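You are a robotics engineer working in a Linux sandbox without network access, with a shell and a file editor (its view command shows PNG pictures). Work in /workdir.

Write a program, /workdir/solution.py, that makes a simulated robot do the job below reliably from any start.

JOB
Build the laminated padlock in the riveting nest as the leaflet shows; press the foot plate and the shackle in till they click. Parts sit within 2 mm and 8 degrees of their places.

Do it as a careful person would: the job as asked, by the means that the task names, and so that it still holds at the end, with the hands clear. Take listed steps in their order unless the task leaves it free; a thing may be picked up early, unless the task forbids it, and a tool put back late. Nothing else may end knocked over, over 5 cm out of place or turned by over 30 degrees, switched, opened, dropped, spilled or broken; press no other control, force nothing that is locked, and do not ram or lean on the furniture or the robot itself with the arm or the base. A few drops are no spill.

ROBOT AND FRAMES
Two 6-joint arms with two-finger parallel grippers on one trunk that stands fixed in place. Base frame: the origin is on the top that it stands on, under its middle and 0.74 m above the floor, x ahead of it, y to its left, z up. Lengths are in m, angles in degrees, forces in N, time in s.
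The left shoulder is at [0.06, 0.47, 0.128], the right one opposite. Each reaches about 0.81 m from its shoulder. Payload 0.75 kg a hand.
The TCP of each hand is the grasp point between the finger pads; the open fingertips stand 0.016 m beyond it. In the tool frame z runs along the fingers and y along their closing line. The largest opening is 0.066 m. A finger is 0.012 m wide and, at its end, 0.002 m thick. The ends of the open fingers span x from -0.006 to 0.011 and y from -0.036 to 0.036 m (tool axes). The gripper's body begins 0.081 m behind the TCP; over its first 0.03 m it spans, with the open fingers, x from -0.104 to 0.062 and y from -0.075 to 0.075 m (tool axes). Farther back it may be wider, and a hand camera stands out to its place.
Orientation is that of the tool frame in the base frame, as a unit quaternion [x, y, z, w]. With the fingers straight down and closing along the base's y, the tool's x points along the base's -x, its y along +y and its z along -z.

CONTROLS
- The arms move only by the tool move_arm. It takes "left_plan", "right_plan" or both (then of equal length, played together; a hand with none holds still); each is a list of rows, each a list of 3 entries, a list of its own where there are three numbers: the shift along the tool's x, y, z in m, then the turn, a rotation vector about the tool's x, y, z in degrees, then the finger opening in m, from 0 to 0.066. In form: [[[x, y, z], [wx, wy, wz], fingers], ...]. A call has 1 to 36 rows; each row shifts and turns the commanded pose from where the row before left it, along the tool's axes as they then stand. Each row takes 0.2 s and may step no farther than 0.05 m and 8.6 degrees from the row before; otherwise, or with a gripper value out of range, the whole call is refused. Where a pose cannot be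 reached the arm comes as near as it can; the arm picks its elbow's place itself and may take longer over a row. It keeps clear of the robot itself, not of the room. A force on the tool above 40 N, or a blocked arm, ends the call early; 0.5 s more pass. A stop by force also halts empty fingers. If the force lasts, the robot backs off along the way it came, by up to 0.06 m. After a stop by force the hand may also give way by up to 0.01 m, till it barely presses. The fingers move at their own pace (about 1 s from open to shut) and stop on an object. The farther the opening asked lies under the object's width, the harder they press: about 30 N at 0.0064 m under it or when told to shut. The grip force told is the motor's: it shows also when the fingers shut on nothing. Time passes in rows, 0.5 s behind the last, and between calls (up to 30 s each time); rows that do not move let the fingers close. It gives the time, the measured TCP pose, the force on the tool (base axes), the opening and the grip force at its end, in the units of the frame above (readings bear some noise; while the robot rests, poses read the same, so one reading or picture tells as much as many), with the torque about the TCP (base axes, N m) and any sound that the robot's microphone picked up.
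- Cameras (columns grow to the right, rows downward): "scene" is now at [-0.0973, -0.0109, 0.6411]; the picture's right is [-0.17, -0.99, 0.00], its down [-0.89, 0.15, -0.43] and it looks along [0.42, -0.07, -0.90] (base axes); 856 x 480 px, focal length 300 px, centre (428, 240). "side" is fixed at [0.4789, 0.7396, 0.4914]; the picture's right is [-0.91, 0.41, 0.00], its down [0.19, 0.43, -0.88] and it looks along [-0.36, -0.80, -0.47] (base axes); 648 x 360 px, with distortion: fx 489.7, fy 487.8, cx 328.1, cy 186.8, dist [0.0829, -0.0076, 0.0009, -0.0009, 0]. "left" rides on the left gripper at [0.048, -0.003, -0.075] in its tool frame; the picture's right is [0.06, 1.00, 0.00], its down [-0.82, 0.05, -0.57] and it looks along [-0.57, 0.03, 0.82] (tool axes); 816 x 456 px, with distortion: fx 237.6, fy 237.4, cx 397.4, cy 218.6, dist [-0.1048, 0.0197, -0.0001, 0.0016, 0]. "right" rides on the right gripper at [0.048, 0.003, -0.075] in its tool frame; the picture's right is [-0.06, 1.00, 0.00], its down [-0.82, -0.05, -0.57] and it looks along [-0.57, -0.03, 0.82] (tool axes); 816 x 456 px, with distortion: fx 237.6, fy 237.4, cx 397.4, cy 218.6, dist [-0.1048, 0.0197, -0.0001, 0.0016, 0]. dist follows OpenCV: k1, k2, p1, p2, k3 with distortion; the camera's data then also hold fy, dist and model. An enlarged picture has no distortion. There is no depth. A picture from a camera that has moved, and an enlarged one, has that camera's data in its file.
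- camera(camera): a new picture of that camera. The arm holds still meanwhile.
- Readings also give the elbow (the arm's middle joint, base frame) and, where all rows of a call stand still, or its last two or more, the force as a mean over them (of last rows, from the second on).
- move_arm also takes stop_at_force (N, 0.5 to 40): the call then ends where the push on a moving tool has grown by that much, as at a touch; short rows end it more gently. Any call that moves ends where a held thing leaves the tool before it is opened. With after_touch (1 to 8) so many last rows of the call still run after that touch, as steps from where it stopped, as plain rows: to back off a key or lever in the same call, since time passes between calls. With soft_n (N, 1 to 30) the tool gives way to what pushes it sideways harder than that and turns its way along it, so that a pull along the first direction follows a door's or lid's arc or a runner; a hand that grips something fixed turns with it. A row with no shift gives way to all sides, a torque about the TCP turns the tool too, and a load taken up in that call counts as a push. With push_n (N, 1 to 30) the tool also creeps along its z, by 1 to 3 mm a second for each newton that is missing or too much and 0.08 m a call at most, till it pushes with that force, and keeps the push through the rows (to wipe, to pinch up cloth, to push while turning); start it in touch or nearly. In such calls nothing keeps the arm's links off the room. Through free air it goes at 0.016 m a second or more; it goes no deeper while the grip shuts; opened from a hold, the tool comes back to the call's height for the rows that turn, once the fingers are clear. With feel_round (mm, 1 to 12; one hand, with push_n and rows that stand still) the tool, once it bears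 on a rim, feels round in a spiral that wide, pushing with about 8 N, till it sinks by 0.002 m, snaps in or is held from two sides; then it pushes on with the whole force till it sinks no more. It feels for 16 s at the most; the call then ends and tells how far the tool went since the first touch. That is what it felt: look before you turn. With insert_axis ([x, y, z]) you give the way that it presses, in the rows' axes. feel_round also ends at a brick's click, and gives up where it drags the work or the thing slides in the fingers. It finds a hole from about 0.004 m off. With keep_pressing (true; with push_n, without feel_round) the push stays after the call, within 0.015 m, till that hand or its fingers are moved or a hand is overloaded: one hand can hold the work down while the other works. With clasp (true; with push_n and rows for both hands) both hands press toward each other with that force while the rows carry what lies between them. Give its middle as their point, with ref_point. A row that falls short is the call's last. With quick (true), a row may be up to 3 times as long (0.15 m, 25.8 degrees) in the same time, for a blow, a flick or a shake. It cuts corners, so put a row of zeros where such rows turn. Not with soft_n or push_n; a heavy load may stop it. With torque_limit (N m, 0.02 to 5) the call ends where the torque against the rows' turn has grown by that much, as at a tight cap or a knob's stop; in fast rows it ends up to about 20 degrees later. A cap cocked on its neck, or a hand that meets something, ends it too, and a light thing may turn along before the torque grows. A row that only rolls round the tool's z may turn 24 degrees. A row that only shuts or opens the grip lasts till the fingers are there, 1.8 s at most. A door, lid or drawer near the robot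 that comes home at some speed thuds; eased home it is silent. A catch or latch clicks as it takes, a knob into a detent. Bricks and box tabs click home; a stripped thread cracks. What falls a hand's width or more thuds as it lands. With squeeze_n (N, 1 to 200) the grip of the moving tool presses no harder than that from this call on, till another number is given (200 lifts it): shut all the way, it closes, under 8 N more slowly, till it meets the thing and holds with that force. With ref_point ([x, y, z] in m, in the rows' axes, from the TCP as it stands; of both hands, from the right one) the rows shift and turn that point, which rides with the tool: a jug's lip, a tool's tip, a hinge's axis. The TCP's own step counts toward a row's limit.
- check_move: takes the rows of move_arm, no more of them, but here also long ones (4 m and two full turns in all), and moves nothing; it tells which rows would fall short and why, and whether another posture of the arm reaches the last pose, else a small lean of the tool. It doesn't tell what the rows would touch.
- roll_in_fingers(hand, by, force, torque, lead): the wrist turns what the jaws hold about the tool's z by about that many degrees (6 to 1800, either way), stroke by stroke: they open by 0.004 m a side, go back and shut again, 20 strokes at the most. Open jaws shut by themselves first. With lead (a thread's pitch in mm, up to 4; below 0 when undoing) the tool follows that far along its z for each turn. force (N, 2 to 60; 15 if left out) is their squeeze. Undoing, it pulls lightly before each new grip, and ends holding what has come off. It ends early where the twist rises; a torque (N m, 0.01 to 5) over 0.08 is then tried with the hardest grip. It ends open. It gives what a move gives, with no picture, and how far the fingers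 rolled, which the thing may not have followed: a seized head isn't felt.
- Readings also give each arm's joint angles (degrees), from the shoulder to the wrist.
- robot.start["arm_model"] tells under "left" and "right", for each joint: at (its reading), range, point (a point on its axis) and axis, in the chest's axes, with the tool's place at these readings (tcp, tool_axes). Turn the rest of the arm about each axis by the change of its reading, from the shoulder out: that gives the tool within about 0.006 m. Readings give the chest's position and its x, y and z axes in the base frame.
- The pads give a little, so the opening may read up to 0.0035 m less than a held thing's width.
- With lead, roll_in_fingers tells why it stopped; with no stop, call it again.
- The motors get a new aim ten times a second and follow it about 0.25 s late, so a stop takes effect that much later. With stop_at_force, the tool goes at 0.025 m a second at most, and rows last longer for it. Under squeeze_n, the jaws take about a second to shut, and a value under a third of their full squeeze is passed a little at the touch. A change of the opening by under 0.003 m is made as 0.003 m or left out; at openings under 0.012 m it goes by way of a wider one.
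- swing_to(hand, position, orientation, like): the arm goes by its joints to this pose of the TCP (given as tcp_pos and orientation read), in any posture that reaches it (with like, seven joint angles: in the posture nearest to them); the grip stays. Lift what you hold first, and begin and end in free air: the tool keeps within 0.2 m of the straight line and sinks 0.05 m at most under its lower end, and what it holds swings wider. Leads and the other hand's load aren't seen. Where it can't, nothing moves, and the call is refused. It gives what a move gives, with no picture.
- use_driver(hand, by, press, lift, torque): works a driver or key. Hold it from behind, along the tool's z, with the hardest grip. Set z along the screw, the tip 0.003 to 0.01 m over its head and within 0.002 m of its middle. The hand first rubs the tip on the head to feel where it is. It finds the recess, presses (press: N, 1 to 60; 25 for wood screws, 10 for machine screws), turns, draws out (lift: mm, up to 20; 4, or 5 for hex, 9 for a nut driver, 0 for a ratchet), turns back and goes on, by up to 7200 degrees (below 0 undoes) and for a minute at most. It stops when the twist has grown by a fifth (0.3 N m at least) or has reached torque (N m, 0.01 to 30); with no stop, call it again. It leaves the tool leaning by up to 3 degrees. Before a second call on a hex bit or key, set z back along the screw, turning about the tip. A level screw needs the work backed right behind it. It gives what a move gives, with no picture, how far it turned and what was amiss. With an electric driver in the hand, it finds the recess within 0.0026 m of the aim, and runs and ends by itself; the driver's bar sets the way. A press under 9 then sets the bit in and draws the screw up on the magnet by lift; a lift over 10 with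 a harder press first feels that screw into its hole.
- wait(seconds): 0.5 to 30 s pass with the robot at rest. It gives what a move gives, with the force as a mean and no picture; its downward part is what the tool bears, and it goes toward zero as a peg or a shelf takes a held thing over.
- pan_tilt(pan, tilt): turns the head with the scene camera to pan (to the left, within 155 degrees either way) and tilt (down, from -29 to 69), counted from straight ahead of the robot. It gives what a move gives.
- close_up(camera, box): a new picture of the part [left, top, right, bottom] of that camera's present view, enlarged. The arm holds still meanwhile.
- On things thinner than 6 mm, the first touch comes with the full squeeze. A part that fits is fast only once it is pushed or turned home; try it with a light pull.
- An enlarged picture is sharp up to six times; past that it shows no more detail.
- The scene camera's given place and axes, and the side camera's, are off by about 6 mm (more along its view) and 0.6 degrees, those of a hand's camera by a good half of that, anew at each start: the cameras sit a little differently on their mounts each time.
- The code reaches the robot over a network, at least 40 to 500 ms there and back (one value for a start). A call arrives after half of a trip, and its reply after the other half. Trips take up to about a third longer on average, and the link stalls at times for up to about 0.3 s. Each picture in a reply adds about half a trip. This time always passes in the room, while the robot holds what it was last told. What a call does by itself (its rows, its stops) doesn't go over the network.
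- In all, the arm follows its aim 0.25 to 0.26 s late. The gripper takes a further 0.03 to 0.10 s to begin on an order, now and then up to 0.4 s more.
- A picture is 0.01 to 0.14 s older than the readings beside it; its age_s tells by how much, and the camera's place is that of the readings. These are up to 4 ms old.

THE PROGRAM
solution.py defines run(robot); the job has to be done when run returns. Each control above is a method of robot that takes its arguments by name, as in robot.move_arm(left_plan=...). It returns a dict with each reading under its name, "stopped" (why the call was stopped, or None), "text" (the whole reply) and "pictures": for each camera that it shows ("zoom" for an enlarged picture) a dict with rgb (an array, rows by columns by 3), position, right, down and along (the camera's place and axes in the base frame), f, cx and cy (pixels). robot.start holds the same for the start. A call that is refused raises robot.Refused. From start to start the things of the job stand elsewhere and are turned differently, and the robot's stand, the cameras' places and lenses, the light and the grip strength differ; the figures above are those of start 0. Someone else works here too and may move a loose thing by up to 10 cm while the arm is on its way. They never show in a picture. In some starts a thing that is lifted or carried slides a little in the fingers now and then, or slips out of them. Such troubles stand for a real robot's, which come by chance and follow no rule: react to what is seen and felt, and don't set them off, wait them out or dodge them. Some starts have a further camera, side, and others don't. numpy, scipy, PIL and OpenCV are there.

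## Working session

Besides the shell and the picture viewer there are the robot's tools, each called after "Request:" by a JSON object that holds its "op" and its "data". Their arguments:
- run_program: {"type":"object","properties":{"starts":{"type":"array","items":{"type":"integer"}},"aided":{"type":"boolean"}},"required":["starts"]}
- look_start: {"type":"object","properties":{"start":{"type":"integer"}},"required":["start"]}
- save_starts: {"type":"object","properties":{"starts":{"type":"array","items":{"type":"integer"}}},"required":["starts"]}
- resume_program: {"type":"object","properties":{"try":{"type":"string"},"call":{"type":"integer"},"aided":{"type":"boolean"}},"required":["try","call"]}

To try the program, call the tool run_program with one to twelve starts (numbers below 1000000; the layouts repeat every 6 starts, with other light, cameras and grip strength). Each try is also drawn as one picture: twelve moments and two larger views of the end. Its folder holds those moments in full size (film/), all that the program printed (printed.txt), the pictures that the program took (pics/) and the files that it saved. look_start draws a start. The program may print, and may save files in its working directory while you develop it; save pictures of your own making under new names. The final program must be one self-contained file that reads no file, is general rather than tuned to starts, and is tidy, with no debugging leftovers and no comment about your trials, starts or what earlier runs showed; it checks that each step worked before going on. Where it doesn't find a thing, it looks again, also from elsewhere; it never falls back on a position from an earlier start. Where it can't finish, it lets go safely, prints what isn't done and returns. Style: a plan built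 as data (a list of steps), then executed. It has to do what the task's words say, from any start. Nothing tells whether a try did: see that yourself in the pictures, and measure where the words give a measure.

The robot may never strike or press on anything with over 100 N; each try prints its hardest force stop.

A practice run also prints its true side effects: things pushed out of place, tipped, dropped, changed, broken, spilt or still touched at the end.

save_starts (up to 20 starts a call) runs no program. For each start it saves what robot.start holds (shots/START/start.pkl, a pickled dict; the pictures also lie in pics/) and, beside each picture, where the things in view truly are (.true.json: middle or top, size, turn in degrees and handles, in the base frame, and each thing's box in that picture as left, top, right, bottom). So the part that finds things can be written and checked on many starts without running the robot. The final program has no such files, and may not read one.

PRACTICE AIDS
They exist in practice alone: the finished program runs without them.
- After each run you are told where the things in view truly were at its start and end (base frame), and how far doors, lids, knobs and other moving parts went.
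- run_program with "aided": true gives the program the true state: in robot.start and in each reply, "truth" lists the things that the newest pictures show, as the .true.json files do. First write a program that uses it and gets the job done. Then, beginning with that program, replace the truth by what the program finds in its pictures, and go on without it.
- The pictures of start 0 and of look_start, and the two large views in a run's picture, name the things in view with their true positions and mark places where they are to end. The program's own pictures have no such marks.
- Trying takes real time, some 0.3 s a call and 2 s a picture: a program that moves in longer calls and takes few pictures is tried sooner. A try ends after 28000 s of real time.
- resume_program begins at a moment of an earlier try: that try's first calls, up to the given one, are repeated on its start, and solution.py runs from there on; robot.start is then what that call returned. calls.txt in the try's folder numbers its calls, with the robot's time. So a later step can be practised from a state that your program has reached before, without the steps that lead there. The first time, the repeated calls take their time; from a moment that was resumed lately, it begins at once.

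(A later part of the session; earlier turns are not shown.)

```bash
cd /workdir && ls runs | tail -20 && cat mk.sh tr.sh && cat w/dev.py && cat w/x41.py
```

```text
039_start56
039_start57
039_start58
039_start59
040_start51
041_start39
042_start48
042_start49
042_start50
042_start51
042_start53
042_start55
042_start57
042_start59
043_start48
043_start49
043_start50
043_start51
043_start52
043_start53
#!/bin/bash
# usage: mk.sh file...   (library + dev hooks + experiment)
cd /workdir; cat src/[a-e]_*.py w/dev.py "$@" > solution.py; python3 -c "import ast;ast.parse(open('solution.py').read())"
#!/bin/bash
# usage: tr.sh run from to [extra exclusion regex]
grep -vE "hunt [a-z]|  above|view_nest|sight [a-z]|measure_load [a-z]${4:+|$4}" /workdir/runs/$1/trace.txt | awk -v a=$2 -v b=$3 '$1>=a && $1<=b' | sed -e 's/array(//g; s/np\.//g; s/  */ /g' | cut -c1-140


# ---- development hooks
import pickle, time, sys, traceback
LOG=[];NP=[0];BASE=[0];VERBOSE=[]
np.set_printoptions(precision=1,suppress=True,linewidth=200)
def ncalls(): return BASE[0]+sum(l['t']=='call' for l in LOG)
def say(*a): VERBOSE.append('%d '%ncalls()+' '.join(str(x) for x in a))
_call=Link.call
def call(self,control,**kw):
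    try: r=_call(self,control,**kw)
    except Unreachable as e:
        say('REFUSED',control,e);LOG.append(dict(t='refused',control=control,kw=kw));raise
    if r['pictures']: NP[0]+=1
    LOG.append(dict(t='call',control=control,kw={k:v for k,v in kw.items() if not k.endswith('_plan')},npic=NP[0],r={k:v for k,v in r.items() if k not in('pictures','text') and (k!='truth' or r['pictures'])}))
    if r['stopped']: say('STOPPED',r['stopped']);print('STOPPED',ncalls(),r['stopped'])
    if r.get('heard'): say('HEARD',r['heard'])
    return r
Link.call=call
_go=Arm.go
def go(self,angles,free=True):
    q0=self.angles();lead=self.lead.copy()
    _go(self,angles,free)
    LOG.append(dict(t='move',arm=self.name,q0=q0,goal=angles,q=self.angles(),aim=self.aim.copy(),lead=lead,free=free,miss=twist(inverse(self.pose(angles))@self.pose()),n=ncalls()))
Arm.go=go
_vinit=View.__init__
def vinit(self,picture,camera,solids=()):
    _vinit(self,picture,camera,solids);self.n=ncalls();self.key=(picture['f'],picture['cx'],picture['cy'],list(picture['position']))
View.__init__=vinit
_fit=View.fit
def fit(self,shape,guess,spread,solids=(),tries=24):
    m=_fit(self,shape,guess,spread,solids,tries);f=sys._getframe(1)
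    while f.f_code.co_name in('locate','<listcomp>','<genexpr>','g','ranked','best_of'): f=f.f_back
    tag=f.f_code.co_name
    kind=next((k for k,s in SHAPES.items() if s is shape),'fingers')
    LOG.append(dict(t='sight',kind=kind,guess=guess,pose=m.pose,score=m.score,sol=[*self.solids,*solids],camera=self.camera,spread=spread,tag=tag,n=self.n,key=self.key))
    if tag not in('identify','sweep','confirm','grounded'): say(' ',tag,kind,'%.2f'%m.score,twist(inverse(guess)@m.pose))
    return m
View.fit=fit
def traced(cls,name,fmt):
    f=getattr(cls,name)
    def g(self,*a,**k):
        r=f(self,*a,**k);t=fmt(self,r,*a,**k)
        if t is not None: say(' ',name,t)
        return r
    setattr(cls,name,g)
traced(Arm,'land',lambda s,r,*a,**k:r)
traced(View,'confirm',lambda s,r,sh,m,o:'%.2f+%.2f '%(m.score,2*r.score-m.score)+str(r.pose[:3,3])+' tilt %d'%tilt_of(r.pose) if r.score>.5 else None)
traced(Job,'hunt',lambda s,r,p,seat:(p.kind,p.pose[:3,3],'tilt %d'%tilt_of(p.pose)))
traced(Job,'sight',lambda s,r,p,*a:(p.kind,'%.2f'%r,p.pose[:3,3],p.fallen))
traced(Job,'put_aside',lambda s,r:(s.loose[-1].pose[:3,3],'tilt %d'%tilt_of(s.loose[-1].pose)))
traced(Arm,'shake',lambda s,r,*a,**k:(a,k))
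traced(Job,'above',lambda s,r,seat:twist(inverse(seat)@s.arm.pose()@s.load.held))
traced(Job,'holding',lambda s,r:None if r else 'NO %.1f'%s.arm.width())
traced(Job,'measure_load',lambda s,r:(twist(s.load.held@s.load.grasp.hand),round(s.arm.width(),1)))
traced(Job,'survey',lambda s,r,*a,**k:' '.join('%s(%d,%d,%d)'%(p.kind[:2]+p.kind[-2:],*p.pose[:2,3],yaw_of(p.pose)) for p in [Part('nest',s.nest)]+s.loose))
traced(Job,'calibrate',lambda s,r,*a:[x.error for x in s.arms])
_take=Job.take
def take(self,arm,part,grasp):
    hs=grasp.on(part.pose,part.floor);h=hs[1];b,d=arm.chain.polar(h)
    say('TAKE',arm.name,part.kind,part.pose[:3,3],'r%d roll%d lean%d side%d rel%d'%(d,wrap(yaw_of(h)-b-180),-np.degrees(np.arcsin(h[2,0])),57*h[2,1],tilt_of(grasp.hand)),'w',grasp.width,grasp.builds,'doubt %.0f body %.0f room %.0f'%(grasp.doubt,clearance(hs,self.obstacles(part)),clearance(hs,self.obstacles(part),grasp.opening)))
    _take(self,arm,part,grasp)
Job.take=take
_setback=Setback.__init__
def setback(self,*a): say('SETBACK',*a);_setback(self,*a)
Setback.__init__=setback
def enc(o,memo):
    if isinstance(o,(Job,Link,Arm,Chain,Part,Load,Grasp)):
        if id(o) in memo: return('REF',id(o))
        memo.add(id(o));return('OBJ',id(o),type(o).__name__,{k:enc(v,memo) for k,v in o.__dict__.items() if k!='robot'})
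    if isinstance(o,dict): return {k:(np.zeros(v.shape[:2]+(0,)) if k=='rgb' else enc(v,memo)) for k,v in o.items() if k not in('truth','text')}
    if isinstance(o,list): return [enc(v,memo) for v in o]
    return o
def dec(o,memo):
    if isinstance(o,tuple) and o and isinstance(o[0],str):
        if o[0]=='REF': return memo[o[1]]
        if o[0]=='OBJ':
            x=memo[o[1]]=object.__new__(globals()[o[2]]);x.__dict__.update({k:dec(v,memo) for k,v in o[3].items()});return x
    if isinstance(o,dict): return {k:dec(v,memo) for k,v in o.items()}
    if isinstance(o,list): return [dec(v,memo) for v in o]
    return o
STATES={}
_perform=Job.perform
def perform(self,step):
    i=[k for k,s in enumerate(PLAN) if s is step][0]
    if i<FIRST[0] or i>LAST[0]: return
    STATES[i]=(ncalls(),pickle.dumps(enc(self,set())));say('STEP',i,step.action,step.kind,step.z,'t=%d cpu=%d'%(self.link.state['clock'],time.process_time()))
    _perform(self,step)
Job.perform=perform
FIRST=[0];LAST=[99];RESUME=[None]
_init=Job.__init__
def init(self,robot):
    if not RESUME[0]: return _init(self,robot)
    run_,i=RESUME[0];n,blob=pickle.load(open('/workdir/runs/%s/log.pkl'%run_,'rb'))['states'][i]
    self.__dict__.update(dec(pickle.loads(blob),{}).__dict__);self.link.robot=robot;BASE[0]=n;FIRST[0]=i
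    print('restored clock',self.link.state['clock'],robot.start['clock'])
Job.__init__=init
_run=run
def run(robot):
    try: _run(robot)
    except Exception: say(traceback.format_exc());print(traceback.format_exc()[-500:])
    finally:
        pickle.dump(dict(log=LOG,states=STATES,start={k:v for k,v in robot.start.items() if k!='pictures'}),open('log.pkl','wb'))
        open('trace.txt','w').write('\n'.join(VERBOSE)+'\n')

# injected drops on the way to the nest
DROPS=[];NOW=[None]
_enter=Job.enter
def enter(self,step):
    i=[k for k,s in enumerate(PLAN) if s is step][0]
    if i in DROPS: DROPS.remove(i);NOW[0]=RNG.uniform(-0.3,1.15)
    return _enter(self,step)
Job.enter=enter
_swing=Arm.swing
def swing(self,aim):
    if NOW[0] is not None and (NOW[0]<0 or np.hypot(*gap(self.chain.pose(aim),self.chain.pose(self.aim))[:2])>30):
        f,NOW[0]=min(1,NOW[0]) if NOW[0]>0 else -NOW[0]/.3,None;o=self.angles();g=self.gripped
        _swing(self,self.aim+f*(aim-self.aim));say('DROP',self.pose()[:3,3]);print('DROP',ncalls())
        self.grip(self.width()+8);self.grip(0);self.gripped=g
        try: return _swing(self,aim)
        finally: self.origin=o
    return _swing(self,aim)
Arm.swing=swing
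_run2=_run
def _run(robot):
    global RNG
    RNG=np.random.default_rng(int(abs(robot.start['left_tcp_pos'][0])*1e5+abs(robot.start['right_tcp_pos'][2])*1e7)+int(robot.start['pictures']['scene']['rgb'].sum()%1000 if 'scene' in robot.start['pictures'] else 0))
    DROPS.extend(PICK());print('drops',DROPS)
    _run2(robot)
def PICK(): return [18,int(RNG.choice([2,3,3])),int(RNG.choice([8,9,10,14,15,16]))]
HUNTS=[0]
_hunt=Job.hunt
def hunt(self,*a):
    HUNTS[0]+=1
    if HUNTS[0]>7: raise RuntimeError('too many hunts')
    return _hunt(self,*a)
Job.hunt=hunt
_put=Job.put
def put(self,*a):
    _put(self,*a);HUNTS[0]=0
Job.put=put
def PICK(): return [18,2,3]
```

```bash
cd /workdir && sed -n 330,800p src/e_job.py
```

```text
        for self.arm in sorted(self.arms, key=lambda arm: arm is not self.arm):
            if self.arm.opening == 0:
                self.arm.grip(self.arm.width() + 10)
            self.park()
            self.arm.grip(WIDE)

    # looking

    def head_views(self, pan):
        self.link.call("pan_tilt", pan=pan, tilt=66)
        lens = self.link.call("camera", camera="scene")["pictures"]["scene"]
        for x, y in TILES:
            tile = carry(inverse(camera_pose(lens)), corners((x - 140, y - 245, 0), (x + 140, y + 245, 0)))
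            picture = self.link.close_up("scene", lens, tile)
            yield View(picture, camera_pose(picture)), (x, y), (130, 240)

    def hand_views(self):
        for arm, x, y in product(self.arms, (280, 130), (280, 90)):
            self.use(arm)
            self.travel(self.natural(upright(x, y * arm.side, 190, 90)))
            middle = (x - 20, y * arm.side)
            yield arm.look(carry(upright(*middle), slab(150, 130, 0))), middle, (150, 130)

    def survey(self, step=None, attempt=0, kind="nest"):
        """Finds the nest and the loose parts, looking from elsewhere too till that kind is among them."""
        self.clear()
        counts = (kinds(step for step in PLAN if step.action == "put") + Counter(nest=int(self.nest is None))
                  - kinds(self.built))
        found, solids = [], self.rests + [part.solid(4) for part in self.built + self.ghosts]
        for pan in (0, 30, -30, None):
            seen = identify(list(self.hand_views() if pan is None else self.head_views(pan)), counts, solids)
            found = max(found, seen, key=lambda parts: (kind in kinds(parts), len(parts)))
            if kind in kinds(found) and (kinds(found) == counts or kind != "nest" or pan in (-30, None)):
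                break
        else:
            self.loose += [Part(kind, part.pose, True, part.trail) for part in self.ghosts if part.kind == kind]
            self.ghosts = []
            raise Setback(f"no {kind} in sight")
        unseen = [part for part in self.loose if part.kind not in kinds(found)]
        self.loose = [part for part in found if part.kind != "nest"] + unseen
        if self.nest is None:
            self.nest = next(part.pose for part in found if part.kind == "nest")
            self.rests = [carry(self.nest, block(61, 37, 0, 19)), *rests(self.loose)]

    def calibrate(self, step, attempt):
        """Each arm learns what its readings are off by, from seeing the empty nest from several sides."""
        shape = SHAPES["nest"]
        for arm in sorted(self.arms, key=lambda arm: arm is not self.arm):
            self.use(arm)
            nest, count = self.natural(self.nest), 0
            for k, (x, y, z, yaw) in enumerate([(30, 20, 135, 0), (40, 25, 115, 55), (40, -5, 115, -55), (15, 5, 70, 0)]):
                goal = upright(nest[0, 3] + x + 8 * attempt, nest[1, 3] + y * arm.side, z, yaw_of(nest) + yaw * arm.side)
                if k == 0:
                    self.travel(goal)
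                    arm.find_fingers()
                elif k < 3 or count:
                    arm.move(goal)
                reach, turn = (10, 3) if count > 1 else (35, 12)
                match = arm.look(carry(nest, shape.box(reach + 4))).locate(
                    shape, variants(nest, (8, -8, 16, -16), 5), (5, 5, 8, 4, 4, 4), reach, turn)
                if match.score > SURE - 0.04 * attempt:
                    arm.learn(match.pose, nest, (0.5, 0.5, 0.5, 0.3, 0.3, 0.3))
                    count += 1
            if count < 2:
                raise Setback("the hand's camera doesn't find the nest")

    def view_nest(self):
        """A picture of the nest, what hides parts of it, and where the nest is in it."""
        view = self.arm.look(carry(self.nest, corners((-62, -38, 15), (62, 38, 50))))
        solids = [Part(self.load.part.kind, self.arm.pose() @ self.load.held).body()] if self.load else []
        match = view.locate(SHAPES["nest"], [self.nest], (1.5, 1.5, 1.5, 0.5, 0.5, 1), 5, 2,
                            solids + [part.body() for part in self.built])
        return view, solids, match.pose if match.score > SEEN else self.nest

    def sight(self, part, reach, turn):
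        """Corrects a loose part's pose, and tells how plainly it shows there.

        A large one that lies flat also tells the arm its height and lean.
        """
        arm = self.arm
        if part.fallen:
            shape, guesses, spread = SHAPES[part.kind], variants(part.pose, (4, -4), 5), (2.5, 2.5, 2.5, 3, 3, 3)
        else:
            shape, heights = waiting(part.kind)
            rises = [z + rise - part.pose[2, 3] for z in heights for rise in {0, 6 * shape.large, -6 * shape.large}]
            guesses = variants(part.pose, rises, 3 * shape.large)
            spread = (2.5, 2.5, 2.5, 1.5, 1.5, 3) if shape.large else (2, 2, 1.2, 0.6, 0.6, 3)
        view = (self.look_round if part.fallen else arm.look)(carry(part.pose, shape.box(reach + 4)))
        match = view.locate(shape, guesses, spread, reach, turn)
        if match.score > SEEN and part.fallen:
            part.pose = self.grounded(part, view, match).pose
        elif match.score > SEEN:
            from_hand = inverse(arm.pose()) @ match.pose
            flat = levelled(match.pose, min(heights, key=lambda z: abs(z - match.pose[2, 3])))
            if shape.large and match.score > PLAIN and np.all(np.abs(gap(match.pose, flat)) < (1, 1, 5, 3, 3, 1)):
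                arm.learn(match.pose, flat, (50, 50, 0.5, 0.35, 0.35, 50))
            part.pose = arm.pose() @ from_hand
            part.fallen = tilt_of(part.pose) > 4
            part.pose = part.pose if part.fallen else levelled(part.pose)
        return match.score

    def look_round(self, points):
        """A close-up of these points, with what is fixed near them as solids."""
        view, middle = self.arm.look(points), points.mean(axis=0)[:2]
        view.strict = True
        view.solids += [solid for solid in self.rests + [part.body() for part in self.built]
                        if np.linalg.norm(solid[:, :2] - middle, axis=1).min() < 120]
        return view

    def peer(self, place, reach, turn):
        """A picture of what lies round a place, from another side at each turn."""
        over = upright(*place)
        self.use(min(self.arms, key=lambda arm: arm.chain.polar(over)[1] - 50 * (arm is self.arm)))
        sides = [over @ upright(yaw=self.arm.chain.polar(over)[0] + 180 + yaw) for yaw in (40, -40, 100, -100)]
        hands = [side @ frame((back, 0, 0), (0, lean, 0)) @ upright(z=CLEAR + 10)
                 for (lean, back), side in product(((0, 45), (0, 0), (-20, 0), (0, -60)), sides)]
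        hands = [hand for hand in hands if self.allows(self.arm, hand, WIDE)][:4] or hands[-1:]
        self.arm.grip(WIDE)
        self.travel(hands[turn % len(hands)])
        return self.look_round(column(*place, (reach, 0, 30)))

    def support(self, part, place, reach):
        """The greatest height at which a part can lie on something so near a place."""
        points = self.obstacles(but=part)
        return (points[np.linalg.norm(points[:, :2] - place, axis=1) < reach, 2] + 3).max(initial=0)

    def grounded(self, part, view, match):
        """A match, fitted anew along the line of sight if the part would float or lie in the bench."""
        shape, pose = SHAPES[part.kind], turned_up(part.kind, match.pose)
        low = lowest(pose, shape.skin)
        rise = np.clip(low, 0, self.support(part, shape.place(pose), max(shape.size) / 2 + 20)) - low
        if abs(rise) < 2:
            return Match(pose, match.score)
        guess = at_height(pose, view.camera[:3, 3], pose[2, 3] + rise)
        return view.vetted(shape, view.fit(shape, guess, (1.2, 1.2, 1.2, 4, 4, 4), tries=12))

    def astray(self, part, seat, matches):
        """The matches that are neither in the part's seat nor of a like part that lies where it belongs."""
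        shape = SHAPES[part.kind]
        known = [(seat, 5)] + [(other.pose, 5 if other in self.built else 28) for other in self.loose + self.built
                               if SHAPES[other.kind].size == shape.size and not other.fallen]
        settled = [match for match in matches if any(lies_at(match.pose, *place) for place in known)]
        doubts = [0.06 * sum(lies_at(match.pose, pose, 6) for pose in part.mirages) for match in matches]
        matches = [Match(match.pose, match.score - doubt) for match, doubt in zip(matches, doubts)]
        return ranked(match for match in matches if match.score > FAINT and not any(
            other.score >= match.score and np.hypot(*gap(other.pose, match.pose)[:2]) < shape.size[0] / 3
            for other in settled))

    def hunt(self, part, seat):
        """Finds a fallen part near where it may have got to, in pictures from two sides or more."""
        shape, views, best, lead = SHAPES[part.kind], [], Match(part.pose, 0.0), SEEN
        trail = part.trail or (shape.place(part.pose),)
        places = list(trail) * (4 if len(trail) < 3 else 2)
        while places and best.score < PLAIN:
            place, matches = places.pop(0), []
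            turn = sum(np.linalg.norm(place - before) < 45 for _, _, before in views)
            view = self.peer(place, 70 + shape.size[0] / 2, turn + len(part.mirages))
            heights = np.arange(0, min(self.support(part, place, 100), 60) + 8, 15)
            for tilt in range(0, 91, 15):
                matches += [self.grounded(part, view, match) for match in view.sweep(shape, place, 70, tilt, heights)]
                seeds = self.astray(part, seat, matches)[:6]
                if shape.large and seeds and seeds[0].score > SURE:
                    break
            for other, other_seeds, _ in views:
                pairs = [(view, seed, other) for seed in other_seeds] + [(other, seed, view) for seed in seeds]
                best = best_of([best, *self.astray(part, seat, [
                    self.grounded(part, here, here.confirm(shape, seed, there)) for here, seed, there in pairs])])
            views.append((view, seeds, place))
            if seeds and seeds[0].score > lead:
                lead, places = seeds[0].score + 0.03, [shape.place(seeds[0].pose), *places]
        if best.score < SEEN:
            self.miss(part)
        part.pose, part.trail = best.pose, (shape.place(best.pose), *trail)

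    def miss(self, part):
        self.loose.remove(part)
        self.ghosts.append(part)
        raise Setback("it isn't where it was")

    # taking a part

    def choose(self, parts, arms, grasps):
        """The safest way to bring a hand to one of these parts, as arm, part and grasp."""
        options = []
        for part, arm in product(parts, arms):
            floor, (bearing, distance) = part.floor, arm.chain.polar(part.pose)
            for grasp in grasps if distance < 620 else []:
                hand = part.pose @ grasp.hand
                if hand[2, 2] < 0.55 or lowest(hand, grasp.tips) < floor - 1.7 or lowest(hand, BODY) < 12:
                    continue
                roll, behind = abs(wrap(yaw_of(hand) - bearing - 180)), -100 - carry(hand, BODY)[:, 0].min()
                cost = (grasp.doubt + tilt_of(hand) / 4 + 15 * abs(hand[2, 1]) + max(0, behind) / 8
                        + (not grasp.builds) * (20 + 0.6 * max(0, tilt_of(grasp.hand) - 35))
                        + roll / 30 + distance / 50 + (arm is not self.arm) * (30 if part.fallen else 1))
                options.append((cost, arm, part, grasp, floor))
        best, least, points = None, 150, {part: self.obstacles(but=part) for part in parts}
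        for cost, arm, part, grasp, floor in sorted(options, key=lambda option: option[0]):
            if cost >= least:
                break
            hands = grasp.on(part.pose, floor)
            room = clearance(hands, np.vstack([self.posts, points[part]]), grasp.opening)
            cost += (4 * max(0, 5 - room, 6 - 3 * room) + 1.5 * max(0, 25 - clearance(hands, points[part]))
                     + 25 * sum(np.all(np.abs(gap(hands[1], tried)) < (5, 5, 5, 8, 8, 8)) for tried in self.tried))
            if cost < least and all(self.allows(arm, hand, grasp.opening) for hand in [*hands, vantage(hands[0])]):
                best, least = (arm, part, grasp), cost
        if best is None:
            raise Setback("it is out of reach")
        return best

    def holding(self):
        width, grasp = self.arm.width(), self.load.grasp
        return width > 0.5 and (not grasp.builds or -3.5 < width - grasp.width < 2)

    def take(self, arm, part, grasp):
        start, hand = grasp.on(part.pose, part.floor)
        self.tried.append(hand)
        self.use(arm)
        self.travel(vantage(start))
        arm.grip(max(grasp.opening, waiting(part.kind)[0].size[1] + 16))
        arm.move(start @ upright(z=max(carry(inverse(start), part.skin())[:, 2].max() + 12, 24)))
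        if self.sight(part, 5, 3) < SEEN:
            part.mirages += (part.pose,)
            if len(part.mirages) > 2:
                self.miss(part)
            raise Setback("it can't be made out from close by")
        start, hand = grasp.on(part.pose, part.floor)
        if clearance([start, hand], self.obstacles(but=part)) < 3:
            raise Unreachable("there is no room for the hand")
        arm.grip(grasp.opening)
        if arm.land(start, (0.8, 0.6, 0.5))[2] > 2:
            part.fallen = True
            raise Setback("the fingers don't get down beside it")
        if grasp.entry:
            arm.move(hand, free=False)
        arm.rest()
        arm.grip(0, squeeze_n=HANDLING[part.kind].squeeze)
        miss = twist(inverse(hand) @ arm.pose())[:3] * (1, 0, 1)
        self.load = Load(part, grasp, inverse(hand @ frame(miss)) @ part.pose)
        self.loose.remove(part)
        if not self.holding():
            self.loose.append(self.let_go())
            raise Setback("the fingers didn't close on it")
        arm.rise(25)

    def let_go(self):
        """Opens the fingers and draws them back. Gives the part, which may have settled any way."""
        arm, width = self.arm, self.load.grasp.width
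        arm.rest()
        part = Part(self.load.part.kind, arm.pose() @ self.load.held, fallen=True)
        arm.grip(width + (14 if width < 25 else 34))
        self.load = None
        arm.move(arm.pose() @ upright(z=30), free=False)
        return part

    def free_places(self):
        """Places on the bench with room round them."""
        points, side = np.vstack([self.posts, self.obstacles()])[:, :2], self.arm.side
        places = sorted(product(range(140, 281, 20), range(side * 80, side * 321, side * 20)), key=lambda at: (
            np.hypot(at[0] - 200, at[1] - side * 200) / 20 - min(np.linalg.norm(points - at, axis=1).min(), 75)))
        return [upright(*place) for place in places[:5]]

    def put_aside(self):
        """Sets the load down on the bench, or the shackle back into its stand."""
        arm, part, grasp = self.arm, self.load.part, Grasp(inverse(self.load.held), self.load.grasp.width)
        back = part.kind == "shackle" and tilt_of(part.pose) < 10
        if not back:
            pose, yaws = resting(part.kind, grasp), (120, 150, 210, 240) if part.kind == "shackle" else range(0, 360, 30)
            part = self.choose([Part(part.kind, place @ upright(yaw=arm.chain.polar(place)[0] + yaw) @ pose)
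                                for place in self.free_places() for yaw in yaws], [arm], [grasp])[1]
        goal = part.pose @ grasp.hand
        self.travel(vantage(goal))
        with suppress(Blocked):
            arm.land(raised(goal, 22 if back else 3), (1, 1, 1))
            arm.move(goal, free=False)
        self.let_go()
        self.loose.append(Part(part.kind, part.pose, fallen=tilt_of(part.pose) > 4))

    def fetch(self, step):
        """Takes a part in a grip that it can be built in with, a fallen one before the others."""
        grasps = HANDLING[step.kind].grasps
        for _ in range(8):
            parts = [part for part in self.loose if part.kind == step.kind]
            part = next((part for part in parts if part.fallen), None)
            try:
                if part is None:
                    arm, part, grasp = self.choose(parts, self.arms, grasps)
                    self.use(arm)
                    arm.grip(WIDE)
                    self.travel(vantage(grasp.on(part.pose, part.floor)[0]))
                    score = self.sight(part, 28, 90)
                    if score < FAINT:
                        self.miss(part)
                    part.fallen |= score < PLAIN
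                if part.fallen:
                    self.hunt(part, self.seat(step))
                self.take(*self.choose([part], self.arms if part.fallen else [self.arm], grasps))
            except Unreachable:
                if self.load:
                    raise
                continue
            if self.load.grasp.builds:
                return
            self.put_aside()
        raise Setback("found no good grip")

    # building it in

    def seat(self, step):
        return self.nest @ upright(step.x, 0, step.z)

    def measure_load(self):
        """Looks at how the part sits in the fingers."""
        arm, load = self.arm, self.load
        if not self.holding():
            raise Setback("it slipped out of the fingers")
        shape = SHAPES[load.part.kind]
        slides = [arm.pose() @ frame((0, 0, drop), (0, pitch, 0)) @ load.held
                  for drop, pitch in product((0, -3, -6, 3), (0, -7, 7, -14, 14))]
        match = arm.look(carry(slides[0], shape.box(7))).locate(shape, slides, (1.5,) * 6, 8, 6)
        if match.score < SEEN:
            raise Setback("it can't be made out in the fingers")
        load.held = inverse(arm.pose()) @ match.pose

    def find_seat(self, step):
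        """Where the part is to go, as the hand's camera sees it from where it is."""
        view, solids, nest = self.view_nest()
        guide = next((part for part in self.built[::-1] if part.kind == HANDLING[step.kind].guide), None)
        if guide:
            later = [part.body() for part in self.built[self.built.index(guide) + 1:]]
            guess = nest @ inverse(self.nest) @ guide.pose
            match = view.locate(SHAPES[guide.kind], [guess], (0.6, 0.6, 0.6, 0.3, 0.3, 0.6), 2, 0, solids + later)
            nest = (match.pose if match.score > SEEN else guess) @ upright(z=-guide.pose[2, 3])
        return facing(levelled(nest @ upright(step.x, 0, step.z)), yaw_of(self.arm.pose() @ self.load.held))

    def above(self, seat):
        """How far the part in the fingers is above its seat."""
        if not self.holding():
            raise Setback("it slipped out of the fingers")
        return (self.arm.pose() @ self.load.held)[2, 3] - seat[2, 3]

    def enter(self, step):
        """Brings the part over its seat and a little way in."""
        arm, handling = self.arm, HANDLING[step.kind]
        mouth, seat = handling.mouth - step.z, self.seat(step)
        ends = [seat @ upright(yaw=flip) for flip in (0, 180)]
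        seat = max(ends, key=lambda end: min(clearance([end @ inverse(self.load.held)], self.posts, 40), 40)
                   - abs(wrap(yaw_of(end @ inverse(self.load.held)) - arm.chain.polar(end)[0] - 180)) / 5)
        self.travel(seat @ inverse(self.load.held))
        for k in range(7):
            arm.move(raised(seat, mouth + 12) @ inverse(self.load.held))
            self.measure_load()
            seat = self.find_seat(step)
            aside = (k > 1) * 0.5 * np.array([np.cos(2.4 * k), np.sin(2.4 * k)])
            touching = arm.solve(seat @ upright(*aside, mouth) @ inverse(self.load.held))
            arm.land(arm.pose(arm.lowered(touching, -2)), (handling.within, handling.within, 0.8))
            arm.sink(min(mouth, 5) + 2.5)
            if self.above(self.find_seat(step)) < mouth - 2:    # the joints give, so only the camera can tell
                return seat
        if self.ghosts:     # what went missing may lie in the way
            self.loose.append(Part(step.kind, raised(seat, mouth), fallen=True))
        raise Setback("it doesn't go in")

    def lower(self, step, seat):
        """Takes the part down to where it can be let go, easing it past what stands up from below."""
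        arm, handling = self.arm, HANDLING[step.kind]
        stop = max(WALL - step.z, 1.8 if step.square else 0.3) if handling is PLATE else handling.proud + 0.6
        for k in range(8):
            if self.above(seat) > stop + 0.7:
                arm.move(raised(seat, stop) @ inverse(self.load.held), free=False)
            if self.above(seat) < stop + 1.4:
                if step.square:
                    arm.shake(1.5)
                return
            arm.sink(-3)
            arm.shake(1 + k / 8)
        arm.move(raised(seat, handling.mouth - step.z + 5) @ inverse(self.load.held), free=False)
        raise Setback("it doesn't go down")

    def inspect(self, step, least):
        """The part's pose if it shows so plainly in its place. A small one is seen from the side, where a tilt shows."""
        arm, seat, shape = self.arm, self.seat(step), SHAPES[step.kind]
        goal = self.natural(self.nest) @ (upright(z=max(step.z + shape.size[2] + 18, 70)) if shape.large
                                          else upright(z=70, yaw=70 * arm.side))
        if np.abs(gap(arm.pose(), goal)[[0, 1, 3, 4, 5]]).max() > 25:
            self.travel(goal)
        arm.move(goal)
        arm.grip(WIDE)
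        view, _, nest = self.view_nest()
        seen = nest @ inverse(self.nest)
        if step.kind == "shackle":
            view = arm.look(carry(seat, shape.box(6)))
        view.strict = not shape.large
        solids = [carry(seen, part.body()) for part in self.built if view.strict]
        match = view.vetted(shape, view.fit(shape, seen @ seat, (0.7, 0.7, 3, 2, 2, 1.5), solids, tries=36))
        miss, (under, over) = twist(inverse(seen @ seat) @ match.pose), HANDLING[step.kind].home
        if (match.score > least - 0.1 * view.strict and under < miss[2] < over
                and np.hypot(*miss[:2]) < 2 and np.hypot(*miss[3:5]) < 4):
            return levelled(inverse(seen) @ match.pose, step.z)
        return None

    def jiggle(self, part):
        """Lifts a plate a little on its rivets and shakes it, which centres what stands in it."""
        arm, goal = self.arm, self.natural(levelled(part.pose, max(part.pose[2, 3] + 1.5, WALL)))
        self.travel(goal)
        arm.grip(50)
        arm.land(goal, (1, 0.6, 0.5))
        arm.rest()
        arm.grip(0, squeeze_n=10)
        arm.sink(-1)
        arm.shake(1.5)
        arm.rest()
        arm.grip(WIDE)
        arm.move(raised(goal, 30), free=False)

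    def put(self, step, attempt):
        clicks, parts = self.link.clicks, [part for part in self.loose if part.kind == step.kind]
        fallen = [part for part in parts if part.fallen]
        near = any(np.hypot(*gap(part.pose, self.nest)[:2]) < 60 for part in fallen)
        pose = self.inspect(step, SEEN + 0.1) if near else None     # it may have dropped into its place
        if pose is None:
            if not fallen and (attempt or not parts):
                self.survey(kind=step.kind)
            if not fallen and step.square:
                self.jiggle(next(part for part in self.built[::-1] if part.kind == step.kind))
            self.fetch(step)
            self.lower(step, self.enter(step))
            self.loose.append(self.let_go())
            pose = self.inspect(step, SEEN)
        if self.link.clicks > clicks:
            self.clicked.add(step.kind)
        if pose is None:
            raise Setback("it doesn't sit in its place")
        self.loose, self.tried = [part for part in self.loose if not part.fallen], []
        self.built.append(Part(step.kind, pose))

    def press(self, step, attempt):
        """Presses on the part's middle with the fingertips till it clicks."""
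        if step.kind in self.clicked:
            return
        arm, clicks = self.arm, self.link.clicks
        top = self.natural(self.built[-1].pose) @ (upright(z=72) if step.kind == "shackle" else upright(3, 0, 4))
        if attempt:
            self.travel(top)
        arm.grip(4)
        arm.land(raised(top, 3.5), (1, 0.5, 1))
        arm.sink(4)
        for force in (10, 18, 25, 30):
            if self.link.clicks == clicks:
                arm.rows(np.zeros((6, 6)), push_n=force)
        arm.move(raised(top, 45), free=False)
        arm.grip(WIDE)
        if self.link.clicks == clicks:
            raise Setback("it doesn't click")
        self.clicked.add(step.kind)


def run(robot):
    job = Job(robot)
    for number, step in enumerate(PLAN):
        try:
            job.perform(step)
        except Setback:
            with suppress(Setback):
                job.perform(PLAN[-1])
            print("Not done:", ", ".join(f"{rest.action} {rest.kind}".strip() for rest in PLAN[number:]))
            return
    print("The padlock is built.")
```

```bash
cd /workdir && cat src/d_arm.py
```

```text
# ---------------------------------------------------------------- the robot

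HAND = frame((2.5, 0, 16), (180, 0, 0))     # the hand's frame in the tool's
WIDE = 66.0
BODY = np.array([(x, side * y, z) for x, y in ((-104, 20), (-20, 75), (20, 75), (64, 25))
                 for side in (1, -1) for z in (97, 200)], float)


class Setback(Exception):
    """A step didn't work and may be tried again."""


class Unreachable(Setback):
    """The arm can't take up a pose."""


class Blocked(Setback):
    """The hand was stopped in what should be free air."""


class Link:
    """The robot with its latest readings."""

    def __init__(self, robot):
        self.robot, self.state, self.clicks = robot, dict(robot.start), 0

    def call(self, control, **arguments):
        try:
            reply = getattr(self.robot, control)(**arguments)
        except self.robot.Refused as refusal:
            raise Unreachable(str(refusal)) from None
        self.state.update(reply)
        self.clicks += any(sound in str(reply.get("heard")) for sound in ("snap", "click"))
        return reply

    def close_up(self, camera, lens, points):
        """An enlarged picture that takes in these points of the camera's frame."""
        matrix = np.array([[lens["f"], 0, lens["cx"]], [0, lens.get("fy", lens["f"]), lens["cy"]], [0, 0, 1]])
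        bent = np.array(lens.get("dist", np.zeros(5)), float)
        pixels = cv2.projectPoints(points, np.zeros(3), np.zeros(3), matrix, bent)[0][:, 0]
        size = np.array(lens["rgb"].shape[1::-1], float) - 1
        half = size / 2 * np.clip((np.ptp(pixels, axis=0) / size).max(), 1 / 6, 0.95)
        middle = np.clip((pixels.min(axis=0) + pixels.max(axis=0)) / 2, half, size - half)
        box = np.maximum(np.r_[middle - half, middle + half], 0).tolist()
        return self.call("close_up", camera=camera, box=box)["pictures"]["zoom"]


def camera_pose(picture):
    return from_axes(np.c_[picture["right"], picture["down"], picture["along"]],
                     1000 * np.array(picture["position"]))


class Chain:
    """Where an arm's six joints put its hand."""
    JOINTS = [0, 1, 3, 4, 5, 6]

    def __init__(self, model, chest):
        self.home = np.array(model["at"])[self.JOINTS]
        self.low, self.high = np.array(model["range"])[self.JOINTS].T
        self.points = 1000 * (np.array(model["point"])[self.JOINTS] + chest)
        self.axes = unit(np.array(model["axis"])[self.JOINTS])
        self.hand = from_axes(np.array(model["tool_axes"]).T, 1000 * (np.array(model["tcp"]) + chest)) @ HAND

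    def pose_and_rates(self, angles):
        pose, axes, points = np.eye(4), [], []
        for axis, point, turn in zip(self.axes, self.points, angles - self.home):
            axes.append(pose[:3, :3] @ axis)
            points.append(carry(pose, point))
            joint = frame(turn=axis * turn)
            joint[:3, 3] = point - joint[:3, :3] @ point
            pose = pose @ joint
        pose = pose @ self.hand
        return pose, np.c_[np.radians(np.cross(axes, pose[:3, 3] - points)), axes].T

    def pose(self, angles):
        return self.pose_and_rates(angles)[0]

    def solve(self, goal, angles):
        for _ in range(40):
            pose, rates = self.pose_and_rates(angles)
            step = np.linalg.solve(rates.T @ rates + 1e-4 * np.eye(6), rates.T @ gap(pose, goal))
            angles = angles + step / max(1, np.abs(step).max() / 20)
            if np.abs(step).max() < 1e-4:
                break
        return angles

    def permits(self, angles):
        """Whether all joints are well within their stops, with the wrist bent."""
        return np.all((angles > self.low + 4) & (angles < self.high - 4)) and angles[4] > 15

    def polar(self, pose):
        """Bearing and distance of a pose, seen from the shoulder."""
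        x, y = pose[:2, 3] - self.points[0, :2]
        return np.degrees(np.arctan2(y, x)), np.hypot(x, y)


class Arm:
    """One arm with its camera.

    Its joints sag, and stick till their aim is some way ahead of them. The arm keeps track of
    both, and of what its readings are off by, so that moves are given as true poses.
    """
    STILL = np.array([0.03, 0.04, 0.06, 0.15, 0.1, 0.15])       # smaller joint moves are left out
    RUN_UP = np.array([0.7, -1.3, -1.3, 0, 0, 1.5])             # enough to get every joint sliding
    DOUBT = np.array([2, 0.7, 0.7, 3, 3, 3, 1, 1, 1.5, 0.6, 0.6, 0.6, 6, 6, 4])

    def __init__(self, link, name):
        self.link, self.name, self.side = link, name, 1 if name == "left" else -1
        self.chain = Chain(link.state["arm_model"][name], np.array(link.state["chest position"]))
        self.lens = link.state["pictures"][name]
        self.mount = inverse(self.reading()) @ camera_pose(self.lens)
        self.error = np.zeros(15)       # of the six joints, the hand's pose and the shoulder's place
        self.sightings = []
        self.lead = np.zeros((2, 6))    # what each joint needs beyond the rule, going down and going up
        self.opening, self.gripped = WIDE, 0.0      # the opening asked for, and the width of what it holds
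        self.aim = self.aim_for(self.angles(), np.zeros(6))
        self.origin = self.angles()     # where its last swing began

    def reading(self):
        state = self.link.state
        return from_axes(Rotation.from_quat(state[self.name + "_orientation"]).as_matrix(),
                         1000 * np.array(state[self.name + "_tcp_pos"])) @ HAND

    def angles(self):
        return self.chain.solve(self.reading(), np.array(self.link.state[self.name + "_joint angles"])[Chain.JOINTS])

    def width(self):
        return 1000 * self.link.state[self.name + "_opening"]

    def pose(self, angles=None):
        joints, shift, turn, shoulder = np.split(self.error, [6, 9, 12])
        angles = self.angles() if angles is None else angles
        return frame(shoulder) @ self.chain.pose(angles + joints) @ frame(shift, turn)

    def solve(self, goal):
        """The joint readings that bring the hand to a pose."""
        joints, shift, turn, shoulder = np.split(self.error, [6, 9, 12])
        bearing = self.chain.polar(goal)[0]
        waist, roll = np.sign(self.chain.axes[[0, 5], 2]) * (bearing, wrap(yaw_of(goal) - bearing - 180))
        goal = frame(-shoulder) @ goal @ inverse(frame(shift, turn))
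        return self.chain.solve(goal, np.array([waist, 10, 100, 0, 70, roll])) - joints

    def reaches(self, goal):
        angles = self.solve(goal)
        return self.chain.permits(angles) and np.abs(gap(self.pose(angles), goal)).max() < 0.1

    def learn(self, seen, truly, spread):
        """Takes in that what it sees at one pose truly stands at another, within this spread."""
        self.sightings.append((self.angles(), inverse(self.pose()) @ seen, truly, np.array(spread, float)))
        for _ in range(3):
            rows, misses = [np.diag(1 / self.DOUBT)], [-self.error / self.DOUBT]
            for angles, from_hand, place, allowed in self.sightings:
                hand = self.pose(angles)
                rates = np.c_[self.chain.pose_and_rates(angles + self.error[:6])[1],
                              np.kron(np.eye(2), hand[:3, :3]), np.eye(6, 3)]
                rates[:3] += np.radians(np.cross(rates[3:].T, hand[:3, :3] @ from_hand[:3, 3])).T
                miss = gap(hand @ from_hand, place)
                weight = 1 / np.sqrt(allowed ** 2 + (miss / 2) ** 2)
                rows.append(rates * weight[:, None])
                misses.append(miss * weight)
            self.error = self.error + np.linalg.lstsq(np.vstack(rows), np.hstack(misses), rcond=None)[0]

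    def aim_for(self, angles, sense):
        """The aim that brings each joint to its angle going up (1) or down (-1), or holds it there (0)."""
        sag = -self.chain.pose_and_rates(angles)[1][2] * (0, 0.125, 0.09, 0, 0, 0)
        slack = np.array([0.17, 0.05, 0.05, 0.12, 0.15, 0.2]) + 0.6 * np.abs(sag)
        return angles - sag + sense * slack + ((1 - sense) * self.lead[0] + (1 + sense) * self.lead[1]) / 2

    def swing(self, aim):
        if np.any((aim < self.chain.low) | (aim > self.chain.high)):
            raise Unreachable("a joint would pass its stop")
        tool, self.origin = self.chain.pose(aim) @ inverse(HAND), self.angles()
        stopped = self.link.call("swing_to", hand=self.name, position=(tool[:3, 3] / 1000).tolist(),
                                 orientation=Rotation.from_matrix(tool[:3, :3]).as_quat().tolist(),
                                 like=np.insert(aim, 2, 0).tolist())["stopped"]
        self.aim = self.angles() if stopped else aim
        if self.gripped and self.width() < max(self.gripped - 2, 0.3):
            self.grip(0)
            if not self.gripped:
                raise Setback("it slipped out of the fingers")
        return stopped

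    def trail(self):
        """Places that the hand passed over in its last swing, backward from where it is."""
        count = 1 + round(np.hypot(*gap(self.pose(), self.pose(self.origin))[:2]) / 90)
        return tuple(self.pose(angles)[:2, 3] for angles in np.linspace(self.angles(), self.origin, count))

    def go(self, angles, free=True):
        """Brings the joints to these readings. In free air it learns from how far they miss."""
        way = angles - self.angles()
        sense = np.sign(way) * (np.abs(way) > self.STILL)
        stopped = self.swing(self.aim_for(angles, sense))
        if free and stopped:
            raise Blocked("the hand was stopped on its way")
        if free:
            miss = np.clip(angles - self.angles(), -0.5, 0.5) * (np.abs(way) > 0.3)
            self.lead = np.clip(self.lead + 0.4 * miss * np.array([sense < 0, sense > 0]), -0.55, 0.55)

    def move(self, goal, free=True):
        self.go(self.solve(goal), free)

    def rest(self):
        """Takes the strain off all joints where they stand."""
        self.swing(self.aim_for(self.angles(), np.zeros(6)))

    def land(self, goal, within):
        """Comes down to a pose with a run-up, till it is within these distances along the hand's axes or held up."""
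        angles = self.solve(goal)
        rates, run_up = self.chain.pose_and_rates(angles)[1], self.RUN_UP.copy()
        run_up[3:5] = -np.linalg.solve(rates[:2, 3:5], rates[:2] @ run_up)
        run_up *= max(1.0, 11 / max(rates[2] @ run_up, 4))
        for _ in range(4):
            self.go(angles + run_up)
            self.go(angles)
            miss = twist(inverse(goal) @ self.pose())[:3]
            if np.all(np.abs(miss) < within) or miss[2] > 4.5:
                break
        return miss

    def lowered(self, angles, by):
        """The readings with the hand that much lower by the shoulder alone."""
        return angles - np.eye(6)[1] * by / self.chain.pose_and_rates(angles)[1][2, 1]

    def rise(self, by):
        """Moves straight up, or by the shoulder alone where the hand can't keep its lean."""
        goal = raised(self.pose(), by)
        self.go(self.solve(goal) if self.reaches(goal) else self.lowered(self.angles(), -by), free=False)

    def sink(self, by):
        """Moves down by the shoulder alone, which keeps the hand on its way better than all joints do."""
        self.swing(self.aim_for(self.lowered(self.angles(), by), np.eye(6)[1] * np.sign(by)))

    def shake(self, radius):
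        """Runs the fingertips twice round a small level circle."""
        middle, aims = self.angles(), []
        rates = np.linalg.norm(self.chain.pose_and_rates(middle)[1][:2], axis=0) + 1e-6
        for k in range(17):
            way = np.array([np.cos(k * np.pi / 4), 0, 0, 0, np.sin(k * np.pi / 4), 0]) * (k < 16)
            aims.append(self.aim_for(middle + way * radius / rates, way))
        tools = [self.chain.pose(aim) for aim in [self.aim, *aims]]
        self.rows([twist(HAND @ inverse(before) @ after @ inverse(HAND)) for before, after in zip(tools, tools[1:])])
        self.aim = aims[-1]

    def rows(self, steps, **options):
        """Plays shifts and turns, given in the tool's axes."""
        plan = [[(step[:3] / 1000).tolist(), step[3:].tolist(), self.opening / 1000] for step in steps]
        self.link.call("move_arm", **{self.name + "_plan": plan}, **options)

    def grip(self, opening, **options):
        self.opening = float(np.clip(opening, 0, WIDE))
        self.rows(np.zeros((1, 6)), **options)
        self.gripped = self.width() if opening == 0 and self.width() > 0.3 else 0.0

    def look(self, points):
        """A close-up of points given in the base frame."""
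        picture = self.link.close_up(self.name, self.lens, carry(inverse(self.pose() @ self.mount), points))
        return View(picture, self.pose() @ self.mount,
                    [carry(self.pose(), finger(self.width(), side, 0.7)) for side in (1, -1)])

    def find_fingers(self):
        """Measures where the camera sits from how it sees the open fingers."""
        shape, hand = fingers(self.width()), self.pose()
        view = self.look(carry(hand, corners((-15, -45, -5), (10, 45, 20))))
        view.solids = []
        rough = ranked(view.search(shape, hand @ upright(z=z), 13, [0], 0.5)[0] for z in range(-16, 17, 2))
        match = best_of(view.fit(shape, found.pose, (2, 2, 2, 0.7, 0.7, 0.7), tries=12) for found in rough[:6])
        if match.score < 0.85:
            raise Setback("the camera doesn't make out the fingers")
        self.mount = inverse(match.pose) @ view.camera
```

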